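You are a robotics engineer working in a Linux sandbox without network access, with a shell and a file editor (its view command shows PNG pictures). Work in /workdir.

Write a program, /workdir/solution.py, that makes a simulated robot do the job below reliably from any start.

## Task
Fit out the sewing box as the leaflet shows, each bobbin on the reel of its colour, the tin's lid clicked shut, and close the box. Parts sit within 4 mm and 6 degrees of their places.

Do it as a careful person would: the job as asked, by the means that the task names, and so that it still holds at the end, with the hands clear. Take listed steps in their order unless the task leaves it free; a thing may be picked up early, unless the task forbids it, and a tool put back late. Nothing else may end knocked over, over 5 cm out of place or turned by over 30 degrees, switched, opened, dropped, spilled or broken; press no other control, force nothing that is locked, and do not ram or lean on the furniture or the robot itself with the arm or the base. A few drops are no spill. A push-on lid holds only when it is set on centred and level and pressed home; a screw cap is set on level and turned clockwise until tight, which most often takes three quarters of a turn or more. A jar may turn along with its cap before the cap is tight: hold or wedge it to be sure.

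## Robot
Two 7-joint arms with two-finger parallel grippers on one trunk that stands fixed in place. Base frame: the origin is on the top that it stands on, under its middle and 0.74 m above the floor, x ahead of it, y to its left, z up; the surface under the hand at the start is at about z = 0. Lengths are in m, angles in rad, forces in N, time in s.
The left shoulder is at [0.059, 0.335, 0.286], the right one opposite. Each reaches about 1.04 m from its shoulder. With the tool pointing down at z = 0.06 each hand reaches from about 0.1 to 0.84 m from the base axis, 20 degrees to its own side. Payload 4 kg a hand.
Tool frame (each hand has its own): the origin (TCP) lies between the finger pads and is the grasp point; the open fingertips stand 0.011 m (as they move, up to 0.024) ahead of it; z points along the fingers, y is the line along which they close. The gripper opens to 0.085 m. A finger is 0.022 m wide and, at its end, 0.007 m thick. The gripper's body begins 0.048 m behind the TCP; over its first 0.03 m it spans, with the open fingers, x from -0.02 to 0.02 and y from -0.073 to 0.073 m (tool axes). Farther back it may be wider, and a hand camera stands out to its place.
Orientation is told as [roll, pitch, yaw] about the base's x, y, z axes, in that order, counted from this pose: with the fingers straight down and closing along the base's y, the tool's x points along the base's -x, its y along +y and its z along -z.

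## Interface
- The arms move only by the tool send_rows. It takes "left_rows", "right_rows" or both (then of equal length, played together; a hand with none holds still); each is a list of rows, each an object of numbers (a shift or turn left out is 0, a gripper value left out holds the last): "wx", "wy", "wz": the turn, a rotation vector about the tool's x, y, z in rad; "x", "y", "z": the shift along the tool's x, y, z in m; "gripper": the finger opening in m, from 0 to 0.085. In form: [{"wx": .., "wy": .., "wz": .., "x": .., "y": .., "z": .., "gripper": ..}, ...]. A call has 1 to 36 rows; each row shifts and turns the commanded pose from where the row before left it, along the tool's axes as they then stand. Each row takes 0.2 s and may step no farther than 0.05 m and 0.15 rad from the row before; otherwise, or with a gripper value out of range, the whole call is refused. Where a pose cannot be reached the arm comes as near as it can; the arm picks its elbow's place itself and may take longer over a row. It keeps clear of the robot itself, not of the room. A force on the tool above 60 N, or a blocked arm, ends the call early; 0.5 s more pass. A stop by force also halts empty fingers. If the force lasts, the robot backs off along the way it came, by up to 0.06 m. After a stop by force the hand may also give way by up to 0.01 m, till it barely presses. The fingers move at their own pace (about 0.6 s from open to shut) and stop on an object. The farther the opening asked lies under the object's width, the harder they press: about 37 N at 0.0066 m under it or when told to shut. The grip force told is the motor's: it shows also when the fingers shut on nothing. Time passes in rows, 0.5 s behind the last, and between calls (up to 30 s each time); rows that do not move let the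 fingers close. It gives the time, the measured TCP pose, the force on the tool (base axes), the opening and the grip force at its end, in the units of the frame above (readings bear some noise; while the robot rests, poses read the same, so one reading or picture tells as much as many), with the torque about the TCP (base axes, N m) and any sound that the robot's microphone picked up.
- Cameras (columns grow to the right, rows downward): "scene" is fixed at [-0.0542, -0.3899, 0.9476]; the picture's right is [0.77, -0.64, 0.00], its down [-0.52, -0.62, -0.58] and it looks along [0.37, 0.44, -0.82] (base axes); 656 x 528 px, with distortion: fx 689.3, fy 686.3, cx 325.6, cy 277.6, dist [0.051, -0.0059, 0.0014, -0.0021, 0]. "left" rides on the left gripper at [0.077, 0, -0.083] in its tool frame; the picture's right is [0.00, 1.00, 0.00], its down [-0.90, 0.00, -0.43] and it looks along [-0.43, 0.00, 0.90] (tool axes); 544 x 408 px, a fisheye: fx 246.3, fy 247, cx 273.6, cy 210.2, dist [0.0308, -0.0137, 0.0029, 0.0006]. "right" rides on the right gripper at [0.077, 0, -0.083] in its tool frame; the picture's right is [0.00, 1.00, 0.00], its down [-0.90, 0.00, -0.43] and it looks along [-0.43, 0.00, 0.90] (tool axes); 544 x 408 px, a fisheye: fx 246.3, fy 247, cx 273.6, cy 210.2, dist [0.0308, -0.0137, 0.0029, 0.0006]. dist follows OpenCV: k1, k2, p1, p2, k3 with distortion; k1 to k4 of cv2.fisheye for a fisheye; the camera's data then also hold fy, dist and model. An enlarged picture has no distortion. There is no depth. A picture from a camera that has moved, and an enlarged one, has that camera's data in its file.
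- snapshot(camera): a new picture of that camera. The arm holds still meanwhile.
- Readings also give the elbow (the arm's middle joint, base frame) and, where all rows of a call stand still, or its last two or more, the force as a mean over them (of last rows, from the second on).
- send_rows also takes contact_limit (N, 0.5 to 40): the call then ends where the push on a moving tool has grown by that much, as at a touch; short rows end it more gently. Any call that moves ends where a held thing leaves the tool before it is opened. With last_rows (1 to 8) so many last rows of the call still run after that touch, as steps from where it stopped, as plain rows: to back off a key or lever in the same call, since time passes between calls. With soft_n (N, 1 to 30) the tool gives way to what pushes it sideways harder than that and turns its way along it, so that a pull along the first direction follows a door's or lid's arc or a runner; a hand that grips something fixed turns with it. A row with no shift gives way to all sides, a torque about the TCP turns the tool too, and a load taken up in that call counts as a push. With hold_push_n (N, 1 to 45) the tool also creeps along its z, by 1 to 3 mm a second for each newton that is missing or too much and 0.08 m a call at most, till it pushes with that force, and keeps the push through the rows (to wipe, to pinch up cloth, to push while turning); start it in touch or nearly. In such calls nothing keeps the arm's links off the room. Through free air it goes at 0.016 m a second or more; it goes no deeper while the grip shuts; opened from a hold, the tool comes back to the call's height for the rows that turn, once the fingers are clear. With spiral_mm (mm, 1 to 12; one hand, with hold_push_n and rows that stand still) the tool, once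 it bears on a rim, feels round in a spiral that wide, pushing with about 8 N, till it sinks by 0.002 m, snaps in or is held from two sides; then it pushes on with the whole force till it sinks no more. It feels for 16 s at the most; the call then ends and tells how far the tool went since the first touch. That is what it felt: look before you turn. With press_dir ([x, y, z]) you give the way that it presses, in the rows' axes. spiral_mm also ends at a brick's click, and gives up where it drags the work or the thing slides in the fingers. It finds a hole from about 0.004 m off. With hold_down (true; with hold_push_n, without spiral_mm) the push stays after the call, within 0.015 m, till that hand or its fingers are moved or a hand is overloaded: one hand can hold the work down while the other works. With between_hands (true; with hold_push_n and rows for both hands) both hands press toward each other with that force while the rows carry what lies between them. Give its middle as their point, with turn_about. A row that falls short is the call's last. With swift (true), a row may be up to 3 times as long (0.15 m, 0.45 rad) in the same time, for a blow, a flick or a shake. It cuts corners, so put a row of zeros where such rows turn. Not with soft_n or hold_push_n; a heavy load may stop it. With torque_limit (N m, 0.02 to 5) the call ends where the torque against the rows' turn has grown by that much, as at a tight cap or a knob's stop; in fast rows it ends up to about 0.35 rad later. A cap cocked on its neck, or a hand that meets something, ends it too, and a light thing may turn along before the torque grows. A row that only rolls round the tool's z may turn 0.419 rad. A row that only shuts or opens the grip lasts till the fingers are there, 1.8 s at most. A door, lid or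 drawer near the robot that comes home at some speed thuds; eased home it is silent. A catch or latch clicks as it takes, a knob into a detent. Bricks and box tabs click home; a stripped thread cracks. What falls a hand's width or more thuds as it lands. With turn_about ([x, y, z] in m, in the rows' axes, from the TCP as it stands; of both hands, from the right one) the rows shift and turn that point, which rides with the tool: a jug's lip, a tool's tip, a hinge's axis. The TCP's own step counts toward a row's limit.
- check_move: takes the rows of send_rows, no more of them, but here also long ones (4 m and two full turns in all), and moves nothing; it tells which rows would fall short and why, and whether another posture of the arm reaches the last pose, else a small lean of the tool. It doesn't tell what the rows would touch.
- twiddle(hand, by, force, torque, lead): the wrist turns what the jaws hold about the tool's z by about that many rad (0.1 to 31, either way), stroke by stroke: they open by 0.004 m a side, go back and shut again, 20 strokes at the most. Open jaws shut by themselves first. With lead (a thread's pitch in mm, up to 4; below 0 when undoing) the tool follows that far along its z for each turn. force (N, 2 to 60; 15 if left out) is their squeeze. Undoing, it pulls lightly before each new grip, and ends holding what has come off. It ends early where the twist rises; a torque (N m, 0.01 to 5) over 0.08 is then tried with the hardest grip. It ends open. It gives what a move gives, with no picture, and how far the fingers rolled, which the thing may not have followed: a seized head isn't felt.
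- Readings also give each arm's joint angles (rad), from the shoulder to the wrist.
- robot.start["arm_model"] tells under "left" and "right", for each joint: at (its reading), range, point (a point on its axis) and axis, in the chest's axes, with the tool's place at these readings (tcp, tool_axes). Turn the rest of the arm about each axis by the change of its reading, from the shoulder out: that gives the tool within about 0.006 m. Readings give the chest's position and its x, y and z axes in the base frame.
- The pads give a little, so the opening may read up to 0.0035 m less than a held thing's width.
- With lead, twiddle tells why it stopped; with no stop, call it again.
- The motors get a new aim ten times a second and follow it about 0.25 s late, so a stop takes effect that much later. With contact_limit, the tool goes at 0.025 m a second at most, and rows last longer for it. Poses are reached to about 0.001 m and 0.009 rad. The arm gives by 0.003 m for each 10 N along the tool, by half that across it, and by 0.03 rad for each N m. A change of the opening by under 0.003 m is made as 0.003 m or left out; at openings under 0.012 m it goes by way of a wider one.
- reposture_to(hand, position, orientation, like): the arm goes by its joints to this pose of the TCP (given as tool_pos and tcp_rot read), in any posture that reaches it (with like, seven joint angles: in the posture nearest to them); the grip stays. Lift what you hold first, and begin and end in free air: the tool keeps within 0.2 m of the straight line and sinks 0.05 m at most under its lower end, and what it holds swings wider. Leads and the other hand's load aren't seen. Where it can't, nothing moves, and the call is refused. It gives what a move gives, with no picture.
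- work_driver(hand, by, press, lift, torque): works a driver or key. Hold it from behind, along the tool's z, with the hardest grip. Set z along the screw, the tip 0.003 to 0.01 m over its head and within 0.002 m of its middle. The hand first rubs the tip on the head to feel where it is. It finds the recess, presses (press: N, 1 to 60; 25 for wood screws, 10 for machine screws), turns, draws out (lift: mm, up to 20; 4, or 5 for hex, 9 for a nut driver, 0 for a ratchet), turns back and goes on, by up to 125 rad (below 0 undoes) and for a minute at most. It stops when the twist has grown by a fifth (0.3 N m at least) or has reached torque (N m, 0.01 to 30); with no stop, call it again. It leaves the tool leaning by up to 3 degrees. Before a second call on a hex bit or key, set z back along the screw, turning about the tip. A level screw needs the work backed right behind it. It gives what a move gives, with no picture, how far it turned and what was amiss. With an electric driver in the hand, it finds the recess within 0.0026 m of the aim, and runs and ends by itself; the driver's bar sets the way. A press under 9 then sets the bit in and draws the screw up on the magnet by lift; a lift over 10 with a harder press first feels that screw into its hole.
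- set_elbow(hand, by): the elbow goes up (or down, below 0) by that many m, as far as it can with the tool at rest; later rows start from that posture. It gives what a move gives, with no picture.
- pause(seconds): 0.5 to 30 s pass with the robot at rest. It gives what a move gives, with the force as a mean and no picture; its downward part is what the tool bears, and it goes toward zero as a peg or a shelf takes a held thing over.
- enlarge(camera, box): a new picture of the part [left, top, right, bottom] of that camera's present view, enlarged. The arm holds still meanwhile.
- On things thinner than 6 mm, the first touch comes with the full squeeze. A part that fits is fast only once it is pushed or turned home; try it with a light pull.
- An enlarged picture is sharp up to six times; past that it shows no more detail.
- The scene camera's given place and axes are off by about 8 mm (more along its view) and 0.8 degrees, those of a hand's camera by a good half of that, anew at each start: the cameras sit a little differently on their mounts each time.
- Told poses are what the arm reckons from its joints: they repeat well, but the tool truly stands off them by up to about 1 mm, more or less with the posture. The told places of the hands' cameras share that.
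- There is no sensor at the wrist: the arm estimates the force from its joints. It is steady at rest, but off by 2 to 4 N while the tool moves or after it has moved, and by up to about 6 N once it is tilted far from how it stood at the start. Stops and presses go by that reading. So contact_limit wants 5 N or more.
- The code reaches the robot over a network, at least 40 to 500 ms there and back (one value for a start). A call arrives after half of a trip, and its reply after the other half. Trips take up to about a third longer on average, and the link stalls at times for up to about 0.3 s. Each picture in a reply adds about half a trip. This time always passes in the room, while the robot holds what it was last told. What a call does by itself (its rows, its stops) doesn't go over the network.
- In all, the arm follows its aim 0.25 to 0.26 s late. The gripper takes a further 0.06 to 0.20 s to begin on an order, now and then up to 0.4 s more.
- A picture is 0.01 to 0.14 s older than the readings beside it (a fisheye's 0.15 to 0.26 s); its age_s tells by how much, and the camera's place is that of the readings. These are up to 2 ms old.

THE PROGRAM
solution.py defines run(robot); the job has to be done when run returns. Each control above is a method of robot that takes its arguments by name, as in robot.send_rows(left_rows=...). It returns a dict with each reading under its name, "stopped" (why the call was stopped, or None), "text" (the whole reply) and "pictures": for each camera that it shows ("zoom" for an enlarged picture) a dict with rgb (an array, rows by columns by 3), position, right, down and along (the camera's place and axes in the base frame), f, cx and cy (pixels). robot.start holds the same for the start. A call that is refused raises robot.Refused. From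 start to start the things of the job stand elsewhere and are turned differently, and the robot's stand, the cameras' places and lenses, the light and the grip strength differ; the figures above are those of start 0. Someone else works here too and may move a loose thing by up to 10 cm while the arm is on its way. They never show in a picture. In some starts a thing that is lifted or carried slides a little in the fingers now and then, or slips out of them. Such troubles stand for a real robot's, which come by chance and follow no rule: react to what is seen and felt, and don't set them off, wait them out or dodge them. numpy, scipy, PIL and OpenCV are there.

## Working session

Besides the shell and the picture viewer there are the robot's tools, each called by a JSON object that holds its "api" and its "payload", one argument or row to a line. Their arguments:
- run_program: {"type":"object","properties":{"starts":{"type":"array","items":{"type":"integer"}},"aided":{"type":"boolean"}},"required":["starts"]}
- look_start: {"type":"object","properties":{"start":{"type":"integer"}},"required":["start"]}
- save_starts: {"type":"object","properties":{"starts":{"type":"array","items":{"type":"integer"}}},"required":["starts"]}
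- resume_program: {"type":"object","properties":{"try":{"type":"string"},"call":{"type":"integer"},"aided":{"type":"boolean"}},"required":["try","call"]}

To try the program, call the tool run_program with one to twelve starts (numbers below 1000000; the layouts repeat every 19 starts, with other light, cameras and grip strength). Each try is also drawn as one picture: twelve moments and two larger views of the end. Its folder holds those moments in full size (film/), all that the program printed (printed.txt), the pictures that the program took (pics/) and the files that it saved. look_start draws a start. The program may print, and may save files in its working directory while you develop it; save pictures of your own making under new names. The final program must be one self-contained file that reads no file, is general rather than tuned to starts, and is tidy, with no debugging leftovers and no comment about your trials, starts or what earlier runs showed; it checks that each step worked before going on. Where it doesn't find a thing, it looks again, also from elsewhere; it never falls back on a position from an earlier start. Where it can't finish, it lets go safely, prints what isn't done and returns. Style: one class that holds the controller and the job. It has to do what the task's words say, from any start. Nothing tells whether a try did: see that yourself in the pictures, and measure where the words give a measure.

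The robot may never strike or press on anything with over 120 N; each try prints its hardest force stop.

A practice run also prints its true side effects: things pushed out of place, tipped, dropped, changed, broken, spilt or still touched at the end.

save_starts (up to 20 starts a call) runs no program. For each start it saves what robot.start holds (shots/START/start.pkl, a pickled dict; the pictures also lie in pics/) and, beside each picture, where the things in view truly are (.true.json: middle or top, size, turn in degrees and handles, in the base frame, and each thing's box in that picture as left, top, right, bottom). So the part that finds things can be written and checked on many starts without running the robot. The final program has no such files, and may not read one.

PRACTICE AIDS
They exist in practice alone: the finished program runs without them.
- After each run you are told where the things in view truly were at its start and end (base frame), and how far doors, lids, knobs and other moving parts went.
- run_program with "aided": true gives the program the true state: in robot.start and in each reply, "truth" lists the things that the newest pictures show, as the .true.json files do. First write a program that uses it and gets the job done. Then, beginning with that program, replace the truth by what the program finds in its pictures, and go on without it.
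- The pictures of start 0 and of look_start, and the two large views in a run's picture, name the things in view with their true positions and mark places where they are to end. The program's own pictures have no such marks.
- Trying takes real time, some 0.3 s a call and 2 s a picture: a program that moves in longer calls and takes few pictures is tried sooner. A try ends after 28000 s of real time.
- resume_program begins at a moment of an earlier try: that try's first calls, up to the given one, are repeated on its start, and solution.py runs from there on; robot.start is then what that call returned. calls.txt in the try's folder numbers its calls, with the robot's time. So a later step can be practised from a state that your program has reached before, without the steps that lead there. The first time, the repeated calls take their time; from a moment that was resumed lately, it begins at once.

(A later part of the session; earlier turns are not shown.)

View /tmp/a.png

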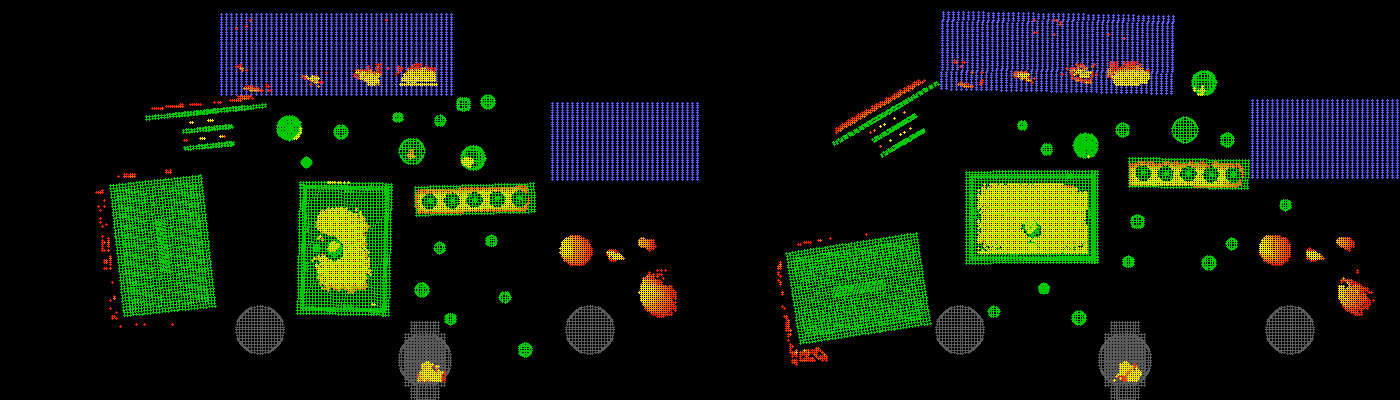

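```bash
cd /workdir && ls -la . parts dev runs && cat parts/0_head.py parts/1_shapes.py
```

```text
.:
total 44
drwxr-xr-x  8 agent agent 4096 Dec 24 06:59 .
drwxr-xr-x 22 root  root  4096 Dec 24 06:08 ..
drwxr-xr-x  2 agent agent 4096 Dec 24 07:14 dev
drwxr-xr-x  2 agent agent 4096 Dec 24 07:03 parts
drwxr-xr-x  2 agent agent 4096 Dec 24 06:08 pics
drwxr-xr-x 11 agent agent 4096 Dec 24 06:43 runs
drwxr-xr-x 21 agent agent 4096 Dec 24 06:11 shots
-rw-r--r--  1 agent agent 4334 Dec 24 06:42 solution.py
drwxr-xr-x  3 agent agent 4096 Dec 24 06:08 start0

dev:
total 492
drwxr-xr-x 2 agent agent  4096 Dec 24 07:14 .
drwxr-xr-x 8 agent agent  4096 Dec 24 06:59 ..
-rw-r--r-- 1 agent agent  3512 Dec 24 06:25 base.py
-rw-r--r-- 1 agent agent   457 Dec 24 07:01 cal0.pkl
-rw-r--r-- 1 agent agent   457 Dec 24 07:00 cal10.pkl
-rw-r--r-- 1 agent agent   457 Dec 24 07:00 cal11.pkl
-rw-r--r-- 1 agent agent   457 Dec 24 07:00 cal12.pkl
-rw-r--r-- 1 agent agent   457 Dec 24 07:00 cal4.pkl
-rw-r--r-- 1 agent agent 93152 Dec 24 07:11 cloud10.npy
-rw-r--r-- 1 agent agent 80504 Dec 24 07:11 cloud11.npy
-rw-r--r-- 1 agent agent 93584 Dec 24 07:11 cloud12.npy
-rw-r--r-- 1 agent agent 74360 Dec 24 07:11 cloud4.npy
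-rw-r--r-- 1 agent agent  1452 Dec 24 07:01 gt.py
-rw-r--r-- 1 agent agent   278 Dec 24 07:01 lid0.pkl
-rw-r--r-- 1 agent agent  2069 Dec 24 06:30 m1.py
-rw-r--r-- 1 agent agent  2605 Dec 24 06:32 m2.py
-rw-r--r-- 1 agent agent  2983 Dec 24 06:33 m3.py
-rw-r--r-- 1 agent agent  1626 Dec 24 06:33 m4.py
-rw-r--r-- 1 agent agent  2063 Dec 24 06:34 m5.py
-rw-r--r-- 1 agent agent  3298 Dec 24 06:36 m6.py
-rw-r--r-- 1 agent agent  3640 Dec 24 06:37 m7.py
-rw-r--r-- 1 agent agent  4702 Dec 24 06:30 meas.py
-rw-r--r-- 1 agent agent   666 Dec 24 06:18 mont.py
-rw-r--r-- 1 agent agent  2577 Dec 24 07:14 off.py
-rw-r--r-- 1 agent agent   623 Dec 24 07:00 t1.py
-rw-r--r-- 1 agent agent   841 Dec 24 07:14 t10.py
-rw-r--r-- 1 agent agent   984 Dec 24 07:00 t2.py
-rw-r--r-- 1 agent agent  1393 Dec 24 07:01 t3.py
-rw-r--r-- 1 agent agent   779 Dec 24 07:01 t4.py
-rw-r--r-- 1 agent agent  1788 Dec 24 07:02 t5.py
-rw-r--r-- 1 agent agent  1293 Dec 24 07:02 t6.py
-rw-r--r-- 1 agent agent  1246 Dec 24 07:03 t7.py
-rw-r--r-- 1 agent agent  1293 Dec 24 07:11 t8.py
-rw-r--r-- 1 agent agent  1563 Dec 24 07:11 t9.py
-rw-r--r-- 1 agent agent   221 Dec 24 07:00 white10.pkl
-rw-r--r-- 1 agent agent   221 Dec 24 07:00 white11.pkl
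-rw-r--r-- 1 agent agent   221 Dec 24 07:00 white12.pkl
-rw-r--r-- 1 agent agent   221 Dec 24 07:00 white4.pkl
-rw-r--r-- 1 agent agent   360 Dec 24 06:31 x1.npy
-rw-r--r-- 1 agent agent   832 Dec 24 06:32 x2.npy
-rw-r--r-- 1 agent agent   832 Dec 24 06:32 x3.npy

parts:
total 52
drwxr-xr-x 2 agent agent  4096 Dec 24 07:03 .
drwxr-xr-x 8 agent agent  4096 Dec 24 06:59 ..
-rw-r--r-- 1 agent agent  7534 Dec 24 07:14 0_head.py
-rw-r--r-- 1 agent agent  3974 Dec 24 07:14 1_shapes.py
-rw-r--r-- 1 agent agent  3723 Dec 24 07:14 2_things.py
-rw-r--r-- 1 agent agent  8291 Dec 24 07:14 3_see.py
-rw-r--r-- 1 agent agent 14199 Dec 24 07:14 4_find.py

runs:
total 44
drwxr-xr-x 11 agent agent 4096 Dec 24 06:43 .
drwxr-xr-x  8 agent agent 4096 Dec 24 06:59 ..
drwxr-xr-x  4 agent agent 4096 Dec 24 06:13 002_start0
drwxr-xr-x  4 agent agent 4096 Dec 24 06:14 003_start0
drwxr-xr-x  4 agent agent 4096 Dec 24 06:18 004_start0
drwxr-xr-x  4 agent agent 4096 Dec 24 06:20 005_start0
drwxr-xr-x  4 agent agent 4096 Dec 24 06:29 006_start0
drwxr-xr-x  4 agent agent 4096 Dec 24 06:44 007_start10
drwxr-xr-x  4 agent agent 4096 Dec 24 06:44 007_start11
drwxr-xr-x  4 agent agent 4096 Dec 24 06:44 007_start12
drwxr-xr-x  4 agent agent 4096 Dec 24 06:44 007_start4
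"""Fits out the sewing box as its leaflet shows and closes it.

The hand cameras are calibrated on the box, every part is found by fitting its
known outline to pictures, and each is carried to its place and checked there.
Tables are in millimetres; all else is in metres and radians.
"""
from itertools import combinations, product
from types import SimpleNamespace as Record

import cv2
import numpy as np
from numpy.linalg import inv, norm
from scipy import ndimage
from scipy.spatial import cKDTree
from scipy.spatial.transform import Rotation

MM = 0.001
SIDE = {"left": 1, "right": -1}
DOWN = np.diag([-1.0, 1.0, -1.0, 1.0])
ROW = ("x", "y", "z", "wx", "wy", "wz")
UP = np.array([0, 0, 1.0, 0, 0, 0])
HIGH = 0.35
PARK = {"left": (0.35, 0.52, HIGH, 0, 0, 1.2), "right": (0.30, -0.55, HIGH, 0, 0, -1.3)}
STATIONS = {  # x, y and yaw of the tool, from where the hand's camera overlooks the table
    "left": ((0.45, 0.50, 0.8), (0.33, 0.56, 2.2), (0.28, 0.25, 3.3), (0.42, 0.35, 1.57), (0.45, 0.22, 0.1),
             (0.25, 0.10, 0.0)),
    "right": ((0.48, -0.20, -0.1), (0.48, 0.10, 0.0), (0.40, 0.15, -1.57), (0.27, 0.08, -3.0), (0.25, -0.22, -3.3),
              (0.48, -0.10, -1.7), (0.25, -0.08, 0.0))}


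def frame(x=0.0, y=0.0, z=0.0, roll=0.0, pitch=0.0, yaw=0.0):
    """The rigid motion with this shift and these turns about x, y and z."""
    motion = np.eye(4)
    (cr, cp, cy), (sr, sp, sy) = np.cos([roll, pitch, yaw]), np.sin([roll, pitch, yaw])
    motion[:3] = [[cy * cp, cy * sp * sr - sy * cr, cy * sp * cr + sy * sr, x],
                  [sy * cp, sy * sp * sr + cy * cr, sy * sp * cr - cy * sr, y],
                  [-sp, cp * sr, cp * cr, z]]
    return motion


def moved(motion, points):
    return points @ motion[:3, :3].T + motion[:3, 3]


def heading(motion):
    return np.arctan2(motion[1, 0], motion[0, 0])


def line(start, end, step=5.0):
    """Points along a straight edge, each followed by its direction."""
    start, end = np.array(start, float), np.array(end, float)
    length = norm(end - start)
    count = max(2, round(length / step))
    along = (np.arange(count)[:, None] + 0.5) / count
    return np.hstack([(start + along * (end - start)) * MM, np.tile((end - start) / length, (count, 1))])


def loop(corners, step=5.0):
    return np.vstack([line(a, b, step) for a, b in zip(corners, corners[1:] + corners[:1])])


def rectangle(half_x, half_y, z, step=5.0):
    return loop([(-half_x, -half_y, z), (half_x, -half_y, z), (half_x, half_y, z), (-half_x, half_y, z)], step)


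def circle(radius, z, x=0.0, y=0.0):
    turn = np.linspace(0, 2 * np.pi, int(16 + 1.5 * radius), endpoint=False)
    cos, sin = np.cos(turn), np.sin(turn)
    return np.stack([(x + radius * cos) * MM, (y + radius * sin) * MM, z * MM + 0 * turn, -sin, cos, 0 * turn], 1)


def block(x0, x1, y0, y1, z0, z1):
    """A solid: middle, half sizes, and a radius that rounds it to an upright cylinder."""
    return [(x0 + x1) / 2, (y0 + y1) / 2, (z0 + z1) / 2, abs(x1 - x0) / 2, abs(y1 - y0) / 2, abs(z1 - z0) / 2, 1e4]


def drum(radius, z0, z1, x=0.0, y=0.0):
    return [x, y, (z0 + z1) / 2, radius, radius, (z1 - z0) / 2, radius]


def walls(half_x, half_y, thickness, z0, z1):
    """Four blocks around an open rectangle."""
    out_x, out_y = half_x + thickness, half_y + thickness
    return [solid for s in (-1, 1) for solid in (block(s * half_x, s * out_x, -out_y, out_y, z0, z1),
                                                 block(-out_x, out_x, s * half_y, s * out_y, z0, z1))]


def shape(solids, edges=(), flanks=()):
    """Flanks are the sides (x, y, r0, z0, r1, z1) of upright cones, whose outline depends on the eye."""
    solids = np.array(solids, float) * MM
    return Record(solids=solids, surface=surface(solids), edges=np.vstack([np.zeros((0, 6)), *edges]), flanks=flanks)


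def turned(profile, rings):
    """A round shape from its profile (radius, height) and the circles that show on it."""
    steps = [(a, b) for a, b in zip(profile, profile[1:]) if b[1] > a[1]]
    return shape([drum(min(a[0], b[0]), a[1], b[1]) for a, b in steps], [circle(*ring) for ring in rings],
                 [(0, 0, *a, *b) for a, b in steps])


def hidden(solids, points, eye):
    """Which points the solids hide from the eye."""
    start = points[:, None] - solids[:, :3]
    way = (eye - points)[:, None] + 1e-9
    half = solids[:, 3:6] - [0.15 * MM, 0.15 * MM, 0.02 * MM]
    a, b = (-half - start) / way, (half - start) / way
    speed = (way[..., :2] ** 2).sum(2)
    middle = -(start[..., :2] * way[..., :2]).sum(2) / speed
    chord = middle ** 2 - ((start[..., :2] ** 2).sum(2) - (solids[:, 6] - 0.15 * MM) ** 2) / speed
    chord = np.sqrt(np.maximum(chord, 0))
    enter = np.maximum(np.maximum(np.minimum(a, b).max(2), middle - chord), 0)
    leave = np.minimum(np.minimum(np.maximum(a, b).min(2), middle + chord), 1)
    return (leave > enter + 1e-4).any(1)


def distance(solids, points):
    """How far each point is from the nearest solid; below zero inside."""
    offset = points[:, None] - solids[:, :3]
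    beyond = np.abs(offset) - solids[:, 3:6]
    flat = np.maximum(norm(np.maximum(beyond[..., :2], 0), axis=2) + np.minimum(beyond[..., :2].max(2), 0),
                      norm(offset[..., :2], axis=2) - solids[:, 6])
    up = beyond[..., 2]
    return (np.hypot(np.maximum(flat, 0), np.maximum(up, 0)) + np.minimum(np.maximum(flat, up), 0)).min(1)


def outline(form, eye):
    """The shape's edges together with the outlines of its flanks as seen from the eye."""
    edges = [form.edges]
    for x, y, r0, z0, r1, z1 in form.flanks:
        ex, ey, ez = eye / MM - [x, y, 0]
        lean = (r0 + (r1 - r0) / (z1 - z0) * (ez - z0)) / np.hypot(ex, ey)
        for side in (-1, 1) if abs(lean) < 0.9 and z1 - z0 > 2 else ():
            turn = np.arctan2(ey, ex) + side * np.arccos(lean)
            cos, sin = np.cos(turn), np.sin(turn)
            edges.append(line((x + r0 * cos, y + r0 * sin, z0), (x + r1 * cos, y + r1 * sin, z1), 3.0))
    return np.vstack(edges)


def surface(solids):
    """Points that cover the solids' top faces, and the sides of tall ones."""
    points = []
    for x, y, z, half_x, half_y, half_z, radius in solids:
        u, v = (a.ravel() for a in np.meshgrid(*(np.linspace(-h, h, int(h / 0.003) + 2) for h in (half_x, half_y))))
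        scale = np.minimum(1, radius / (np.hypot(u, v) + 1e-9))
        rim = (abs(u) == half_x) | (abs(v) == half_y)
        for depth in np.arange(0, 2 * half_z, 0.015):
            points.append(np.stack([x + u * scale, y + v * scale, z + half_z - depth + 0 * u], 1)[rim | (depth == 0)])
    return np.vstack(points)


def gripper(opening):
    """The solids of fingers, body, wrist and camera in the tool's frame; the camera comes last."""
    half, tip = opening / 2 / MM, fingertip(opening) / MM
    fingers = [solid for s in (-1, 1) for solid in (
        block(-11, 11, s * half, s * (half + 7.5), tip - 37.5, tip),
        block(-11, 11, s * half, s * (half + 15), tip - 37.5, tip - 24),
        block(-19, 19, s * max(half - 8, 0), s * (half + 30), -48, tip - 34),
        block(-19, 19, s * 20, s * max(half + 30, 56), -48, -30))]
    return MM * np.array(fingers + [block(-20, 20, -73, 73, -80, -48), drum(46, -360, -78),
                                    block(40, 80, -47, 47, -180, -130), block(40, 104, -16, 16, -122, -74)])


def fingertip(opening):
    """How far the fingertips stand ahead of the tool's point."""
    return np.sqrt(0.0575 ** 2 - (opening / 2 - 0.005) ** 2) - 0.0332


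PEGS = (90, 45, 0, -45, -90)
GUIDES = ([block(8 + s * 2.9, 8 + s * 8, t * 114.2, t * 120, 8, 32) for s in (-1, 1) for t in (-1, 1)]
          + [block(-80, -74.2, t * 40 + s * 2.9, t * 40 + s * 8, 8, 32) for s in (-1, 1) for t in (-1, 1)])
BOX = shape(
    [block(-91, 91, -131, 131, 0, 8.3), *walls(80, 120, 11, 0, 22), *walls(80, 120, 5.2, 0, 32),
     *walls(80, 120, 2.2, 0, 36), *GUIDES, drum(13.5, 8, 18, -20), drum(6, 8, 20, -56)],
    [rectangle(*size, 8) for size in ((91, 131, 1.7), (91, 131, 22), (85.2, 125.2, 22), (85.2, 125.2, 32),
                                      (82.2, 122.2, 36), (80, 120, 36), (80, 120, 8.3))]
    + [circle(13.5, 20, -20), circle(9.3, 18, -20), circle(3.4, 23, -56)],
    [(-20, 0, 13.5, 8.3, 13.5, 20), (-56, 0, 6, 8.3, 6, 19)])
LID = shape(
    [block(-91, 91, -131, 131, 0, 63), block(-78, 78, -119, 119, 63, 67), block(-8, 8, -50, 50, 87, 100.5)],
    [rectangle(91, 131, 0), rectangle(91, 131, 63), rectangle(78, 119, 67), rectangle(8, 50.5, 100.5, 3)]
    + [line((x, y, 0), (x, y, 63)) for x in (-91, 91) for y in (-131, 131)])
LONG_DIVIDER = shape(
    [block(-2.5, 2.5, -119.5, 119.5, 0, 20), block(-2.5, 2.5, -37, 37, 0, 40),
     block(-2.5, 2.5, 43, 119.5, 0, 40), block(-2.5, 2.5, -119.5, -43, 0, 40)],
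    [loop([(x, y, z) for y, z in ((-119.5, 0), (-119.5, 40), (-43, 40), (-43, 20), (-37, 20), (-37, 40), (37, 40),
                                  (37, 20), (43, 20), (43, 40), (119.5, 40), (119.5, 0))], 4) for x in (-2.5, 2.5)]
    + [line((-2, y, z), (2, y, z), 1) for y, z in product((-119.5, -43, -37, 37, 43, 119.5), (40,))])
SHORT_DIVIDER = shape(
    [block(-2.5, 2.5, -49, 49, 21, 40), block(-2.5, 2.5, -49, 35.3, 0, 40), block(-2.5, 2.5, 41.1, 49, 0, 40)],
    [loop([(x, y, z) for y, z in ((-49, 0), (-49, 40), (49, 40), (49, 0), (41.1, 0), (41.1, 21), (35.3, 21),
                                  (35.3, 0))], 3) for x in (-2.5, 2.5)]
    + [line((-2, y, z), (2, y, z), 1) for y, z in product((-49, 49), (0, 40))])
RAIL = shape(
    [block(-28, 28, -118.5, 118.5, 0, 6.4), *(drum(2.75, 6, 67.5, 0, y) for y in PEGS)],
    [rectangle(28, 118.5, 0), rectangle(28, 118.5, 6.4)],
    [(0, y, *flank) for y in PEGS for flank in ((2.75, 6.4, 2.75, 63.5), (2.75, 63.5, 1.5, 67.7))])
REEL = turned([(12.9, 0), (12.9, 3.1), (12.1, 3.1), (12.1, 40.7), (12.9, 40.7), (12.9, 43.8)],
              [(12.9, 0), (12.1, 3.1), (12.9, 40.7), (12.9, 43.8), (10.7, 43.8), (5.45, 43.8)])
BOBBIN = turned([(10.2, 0), (10.2, 1.2), (9.5, 1.2), (9.5, 10.4), (10.2, 10.4), (10.2, 11.4)],
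                [(10.2, 0), (9.5, 1.2), (10.2, 11.4), (3.15, 11.4)])
NEEDLE_CASE = turned([(8.9, 0), (8.9, 51.5), (7, 55.3), (2.5, 57.5)], [(8.9, 0), (8.9, 37), (8.9, 41)])
THIMBLE = turned([(9.6, 0), (9.6, 2), (8.9, 4), (7.9, 17.5), (5.4, 21.4)], [(9.6, 0), (5.4, 21.4)])
CUSHION = turned([(23.8, 0), (23.8, 12), (23, 12), (23, 22), (20, 29), (14, 34), (6, 37)], [(23.8, 0), (23.8, 12)])
TIN = turned([(23.5, 0), (23.5, 21), (21.5, 21), (21.5, 27)], [(23.5, 0), (23.5, 21), (21.5, 27)])
TIN_LID = turned([(24.7, 0), (24.7, 12)], [(24.7, 0), (24.3, 12), (19.1, 12)])


TRUNK = shape([drum(52, 0, 55), block(-50, 50, -38, 38, 50, 85), block(-110, 75, -27, 27, 85, 104),
               block(-80, 15, -16, 16, 100, 900), drum(47, 0, 340, 60, 330), drum(47, 0, 340, 60, -330)])

# Colours against the bare table: log ratios of brightness, red to green and green to blue.
THREADS = {  # the thread, a reel's label, a bobbin's flange
    "red": ((-1.2, 0.9, -0.03), (-0.7, 0.76, 0.1), (0.05, 0.01, -0.09)),
    "yellow": ((-0.85, 0.18, 1.0), (-0.25, 0.15, 0.72), (0.05, -0.015, -0.015)),
    "green": ((-1.3, -0.49, 0.36), (-0.7, -0.33, 0.36), (0.05, -0.08, -0.065)),
    "blue": ((-1.3, -0.21, -0.5), (-0.55, -0.13, -0.45), (0.05, -0.06, -0.11)),
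    "purple": ((-1.05, 0.31, -0.62), (-0.5, 0.27, -0.4), (0.05, -0.04, -0.125))}
FELT, GINGHAM, WALNUT, BEECH = (-0.35, -0.15, 0.05), (-0.3, -0.13, -0.2), (-0.85, 0.38, 0.22), (-0.3, 0.16, 0.33)
```

```bash
cd /workdir && cat parts/2_things.py parts/3_see.py
```

```text
def part(name, form, base, place, entry, width, tips, shifts=(0,), rest=0, symmetric=True, plan=None, top=None,
         side=None):
    """A thing of the job.

    place (x, y, z, turn) is where it belongs on its base, which it first meets entry above that.
    It is gripped at this width, with the fingertips at one of the heights tips and one of the shifts along it.
    rest is its height over the table while it waits.
    A flat thing is found by its plan (colour, half sizes, height), a round one by its top and its side (colour,
    radius, height).
    """
    return Record(name=name, shape=form, base=base, place=frame(*np.array(place[:3]) * MM, yaw=place[3]),
                  entry=entry * MM, width=width * MM, tips=np.array(tips) * MM, shifts=np.array(shifts) * MM,
                  rest=rest * MM, symmetric=symmetric, plan=plan, top=top, side=side, pose=None, done=False)


def leaflet():
    """The box and its parts, in the leaflet's order. The box's x points to its rear, its y to its left."""
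    box = part("box", BOX, None, (0, 0, 0, 0), 0, 0, (), symmetric=False, plan=(FELT, 78, 118, 12))
    rail = part("peg rail", RAIL, box, (46.3, 0, 8.3, 0), 40, 5.5, (34,), plan=(WALNUT, 28, 118, 6))
    tin = part("button tin", TIN, box, (-36.7, -81, 8.3, 0), 40, 47, (6,),
               top=((-0.75, -0.5, -0.055), 2, 25), side=((-0.95, -0.54, -0.03), 23.5, 10))
    pegs = list(zip(THREADS.items(), PEGS))
    return box, [
        part("long divider", LONG_DIVIDER, box, (8, 0, 8.3, 0), 28, 5, (20,), (0, -20, 20), rest=6,
             plan=(BEECH, 2.5, 119, 44)),
        *(part(f"{side} short divider", SHORT_DIVIDER, box, (-30.2, y, 8.3, -np.pi / 2), 28, 5, (20,), (0, -20, 20),
               rest=6, symmetric=False, plan=(BEECH, 2.5, 49, 44)) for side, y in (("left", 40), ("right", -40))),
        rail,
        *(part(f"{name} reel", REEL, rail, (0, y, 6.4, 0), 62, 25.8, (18, 28),
               top=(label, 8, 43.8), side=(thread, 12.1, 22)) for (name, (thread, label, _)), y in pegs),
        *(part(f"{name} bobbin", BOBBIN, rail, (0, y, 50.2, 0), 18, 20.4, (2.5,), top=(flange, 6.5, 11.4),
               side=(0.45 * np.array(thread) - (0.3, 0, 0.03), 9.5, 5)) for (name, (thread, _, flange)), y in pegs),
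        part("needle case", NEEDLE_CASE, box, (-20, 0, 8.3, 0), 12, 17.8, (24, 34),
             top=((-0.8, 0.26, 0.19), 3, 56), side=((-1.05, 0.2, 0.13), 8.9, 20)),
        part("thimble", THIMBLE, box, (-56, 0, 8.3, 0), 15, 18, (3.5,),
             top=((0, 0.015, 0.03), 3, 21.4), side=((-0.3, 0.045, 0.065), 8.5, 10)),
        part("pincushion", CUSHION, box, (-36.7, 81, 8.3, 0), 40, 47.6, (4,),
             top=((-0.32, 0.63, -0.28), 9, 35), side=((-0.8, 0.25, 0.25), 23.8, 6)),
        tin,
        part("tin lid", TIN_LID, tin, (0, 0, 21, 0), 8, 49.4, (2.5,),
             top=((0.05, 0.035, 0.095), 10, 12), side=((-0.33, 0.035, 0.09), 24.7, 6)),
        part("box lid", LID, box, (0, 0, 22, 0), 16, 16, (78,), plan=(GINGHAM, 78, 119, 67))]


class SewingBox:
    """Runs the robot and does the job. A pose of a hand is x, y, z, roll, pitch and yaw, as the robot tells it."""

    def __init__(self, robot):
        self.robot, self.state = robot, robot.start
        self.box, self.parts = leaflet()
        self.mount = {hand: inv(self.tool(hand)) @ self.told(robot.start["pictures"][hand]) for hand in SIDE}
        self.correction = {hand: np.eye(4) for hand in SIDE}
        self.white, self.gauge, self.mistaken, self.tuned = {}, [], [], set()
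        self.sheets = self.clutter = np.zeros((0, 3))
        self.held = None

    def known(self, but=None):
        return [thing for thing in (self.box, *self.parts) if thing.pose is not None and thing is not but]

    # Pictures

    @staticmethod
    def told(picture):
        """The camera's pose as the robot tells it."""
        pose = frame(*picture["position"])
        pose[:3, :3] = Rotation.from_matrix(np.stack([picture[k] for k in ("right", "down", "along")], 1)).as_matrix()
        return pose

    def make_view(self, hand, picture):
        told = self.told(picture)
        return Record(hand=hand, told=told, f=picture["f"], centre=np.array([picture["cx"], picture["cy"]]),
                      image=cv2.GaussianBlur(picture["rgb"].astype(np.float32) / 255, (0, 0), 0.8),
                      tool=told @ inv(self.mount[hand]), opening=self.opening(hand))

    def enlarge(self, hand, box):
        return self.make_view(hand, self.robot.enlarge(camera=hand, box=[int(v) for v in box])["pictures"]["zoom"])

    def look(self, hand, points, margin=0.008):
        """An enlarged picture of as much of these points as the hand's camera sees."""
        lens = self.robot.start["pictures"][hand]
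        points = moved(inv(self.tool(hand) @ self.mount[hand] @ self.correction[hand]), points)
        off_axis = norm(points[:, :2], axis=1, keepdims=True) + 1e-9
        pixels = lens["f"] * points[:, :2] / off_axis * np.arctan2(off_axis, points[:, 2:]) + [lens["cx"], lens["cy"]]
        first, last = np.array([60, 4]), np.array(lens["rgb"].shape[1::-1]) - [60, 40]
        spare = lens["f"] * margin / norm(points, axis=1).min()
        low, high = np.clip(pixels.min(0) - spare, first, last), np.clip(pixels.max(0) + spare, first, last)
        half = np.clip((high - low).max(), 90, (last - first).min()) // 2
        middle = np.clip((low + high) // 2, first + half, last - half)
        return self.enlarge(hand, [*(middle - half), *(middle + half)])

    def look_at(self, hand, thing):
        return self.look(hand, moved(thing.pose, thing.shape.surface))

    def camera(self, view):
        return view.told @ self.correction[view.hand]

    @staticmethod
    def project(view, points):
        """Pixels of points given in the camera's frame, and which of them lie in the picture."""
        pixels = view.f * points[..., :2] / np.maximum(points[..., 2:], 0.01) + view.centre
        height, width = view.image.shape[:2]
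        inside = (points[..., 2] > 0.02) & (pixels > 3).all(-1) & (pixels < [width - 4, height - 4]).all(-1)
        return pixels, inside

    def visible_edges(self, view, form, pose, others=()):
        """The edge points of a shape that neither it, the fingers nor the other things hide."""
        camera = self.camera(view)
        eye = camera[:3, 3]
        edges = outline(form, moved(inv(pose), eye))
        edges = edges[self.project(view, moved(inv(camera) @ pose, edges[:, :3]))[1]]
        fingers = gripper(view.opening)[:-1]
        for solids, place in [(form.solids, pose), (fingers, view.tool), *((o.shape.solids, o.pose) for o in others)]:
            edges = edges[~hidden(solids, moved(inv(place) @ pose, edges[:, :3]), moved(inv(place), eye))]
        return edges

    @staticmethod
    def edge_peaks(view, pixels, normals, reach):
        """Offsets and weights of the colour edges along each normal; a change of hue counts most."""
        steps = np.arange(-reach - 2, reach + 2.01, 0.5)
        samples = (pixels[:, None] + normals[:, None] * steps[:, None]).astype(np.float32)
        along = (normals[:, None, ::-1] * [-1, 1]).astype(np.float32)
        profile = sum(cv2.remap(view.image, samples + k * along, None, cv2.INTER_CUBIC,
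                                borderMode=cv2.BORDER_REPLICATE) for k in (-2, 0, 2)) / 3
        slope = np.gradient(profile, 0.5, axis=1)
        colour = ndimage.gaussian_filter1d(profile, 8, axis=1) + 0.03
        level = norm(colour, axis=2)
        shade = (slope * colour).sum(2) / level
        strength = np.sqrt(shade ** 2 + 9 * np.maximum((slope ** 2).sum(2) - shade ** 2, 0)) / level
        before, here, after = strength[:, :-2], strength[:, 1:-1], strength[:, 2:]
        peak = (here > before) & (here >= after)
        shift = np.where(peak, 0.25 * (before - after) / np.minimum(before - 2 * here + after, -1e-9), 0)
        return steps[1:-1] + shift, np.where(peak, here ** 2 / (here ** 2 + 0.03 ** 2), 0)

    def align(self, views, form, chain, spread, reaches, others=()):
        """Fits a shape's edges to pictures.

        chain(values, view) gives the shape's pose in that view's camera; the values are expected within
        spread of zero. Returns them and, for each view, the share of the edge points that found an edge.
        """
        spread = np.array(spread, float)
        values, support = np.zeros(len(spread)), np.zeros(len(views))
        for reach in reaches:
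            rows = []
            for index, view in enumerate(views):
                local = chain(values * spread, view)
                edges = self.visible_edges(view, form, self.camera(view) @ local, others)
                if len(edges) < 8:
                    continue
                points = edges[:, :3]
                pixels = self.project(view, moved(local, points))[0]
                along = self.project(view, moved(local, points + 1e-5 * edges[:, 3:]))[0] - pixels
                normals = along[:, ::-1] * [1, -1] / (norm(along, axis=1, keepdims=True) + 1e-12)
                slopes = [((self.project(view, moved(chain((values + step) * spread, view), points))[0] - pixels)
                           * normals).sum(1) / 1e-3 for step in 1e-3 * np.eye(len(spread))]
                rows.append((np.stack(slopes, 1), *self.edge_peaks(view, pixels, normals, reach),
                             np.full(len(points), index)))
            if not rows:
                break
            slopes, offsets, weights, owner = map(np.concatenate, zip(*rows))
            step = np.zeros(len(spread))
            for blur in np.geomspace(0.7 * reach, 0.9, 12):
                pull = weights * np.exp(-0.5 * ((offsets - (slopes @ step)[:, None]) / blur) ** 2)
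                total = pull.sum(1)
                trust, target = total / (total + 0.1), (pull * offsets).sum(1) / (total + 1e-12)
                step = np.linalg.solve(slopes.T @ (slopes * trust[:, None]) + np.eye(len(spread)),
                                       slopes.T @ (trust * target) - values)
            values += step
            with np.errstate(invalid="ignore"):
                support = np.bincount(owner, pull.max(1), len(views)) / np.bincount(owner, minlength=len(views))
        return values * spread, support

    def fit(self, thing, views, spread, reach):
        """Corrects the pose of a thing, which is off by less than reach; returns how well it shows."""
        pose = thing.pose
        scale = max(view.f / norm(self.camera(view)[:3, 3] - pose[:3, 3]) for view in views)
        others = [other for other in self.known(but=thing) if norm(other.pose[:2, 3] - pose[:2, 3]) < 0.25]
        values, support = self.align(views, thing.shape, lambda v, view: inv(self.camera(view)) @ pose @ frame(*v),
                                     spread, np.geomspace(np.clip(reach * scale, 4, 40), 3, 4), others)
        thing.pose = pose @ frame(*values)
        self.dbg('fit', thing, views, others, np.round(values * 1000, 1), np.round(support, 2))  #dbg
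        return np.nanmean(support) if np.isfinite(support).any() else 0.0

    def calibrate(self, hand):
        """Finds how the hand's camera sits on its mount from all its sets of pictures of the box."""
        views = [view for view in self.gauge if view.hand == hand]
        sets = sorted({view.set for view in views})

        def chain(values, view):
            x, y, yaw = values[7:].reshape(-1, 3)[sets.index(view.set)]
            return inv(view.told @ first @ frame(*values[:6])) @ view.box @ frame(x, y, values[6], yaw=yaw)

        first = self.correction[hand]
        spread = [0.005] * 3 + [0.01] * 3 + [0.0001] + [0.003, 0.003, 0.02] * len(sets)
        values, support = self.align(views, BOX, chain, spread, (14, 8, 4, 3, 2))
        self.correction[hand] = first @ frame(*values[:6])
        self.dbg('calibrate', hand, np.round(values * 1000, 1), np.round(support, 2))  #dbg
        if not np.nanmedian(support) > 0.5:
            raise RuntimeError(f"the {hand} camera's pictures of the box disagree")
```

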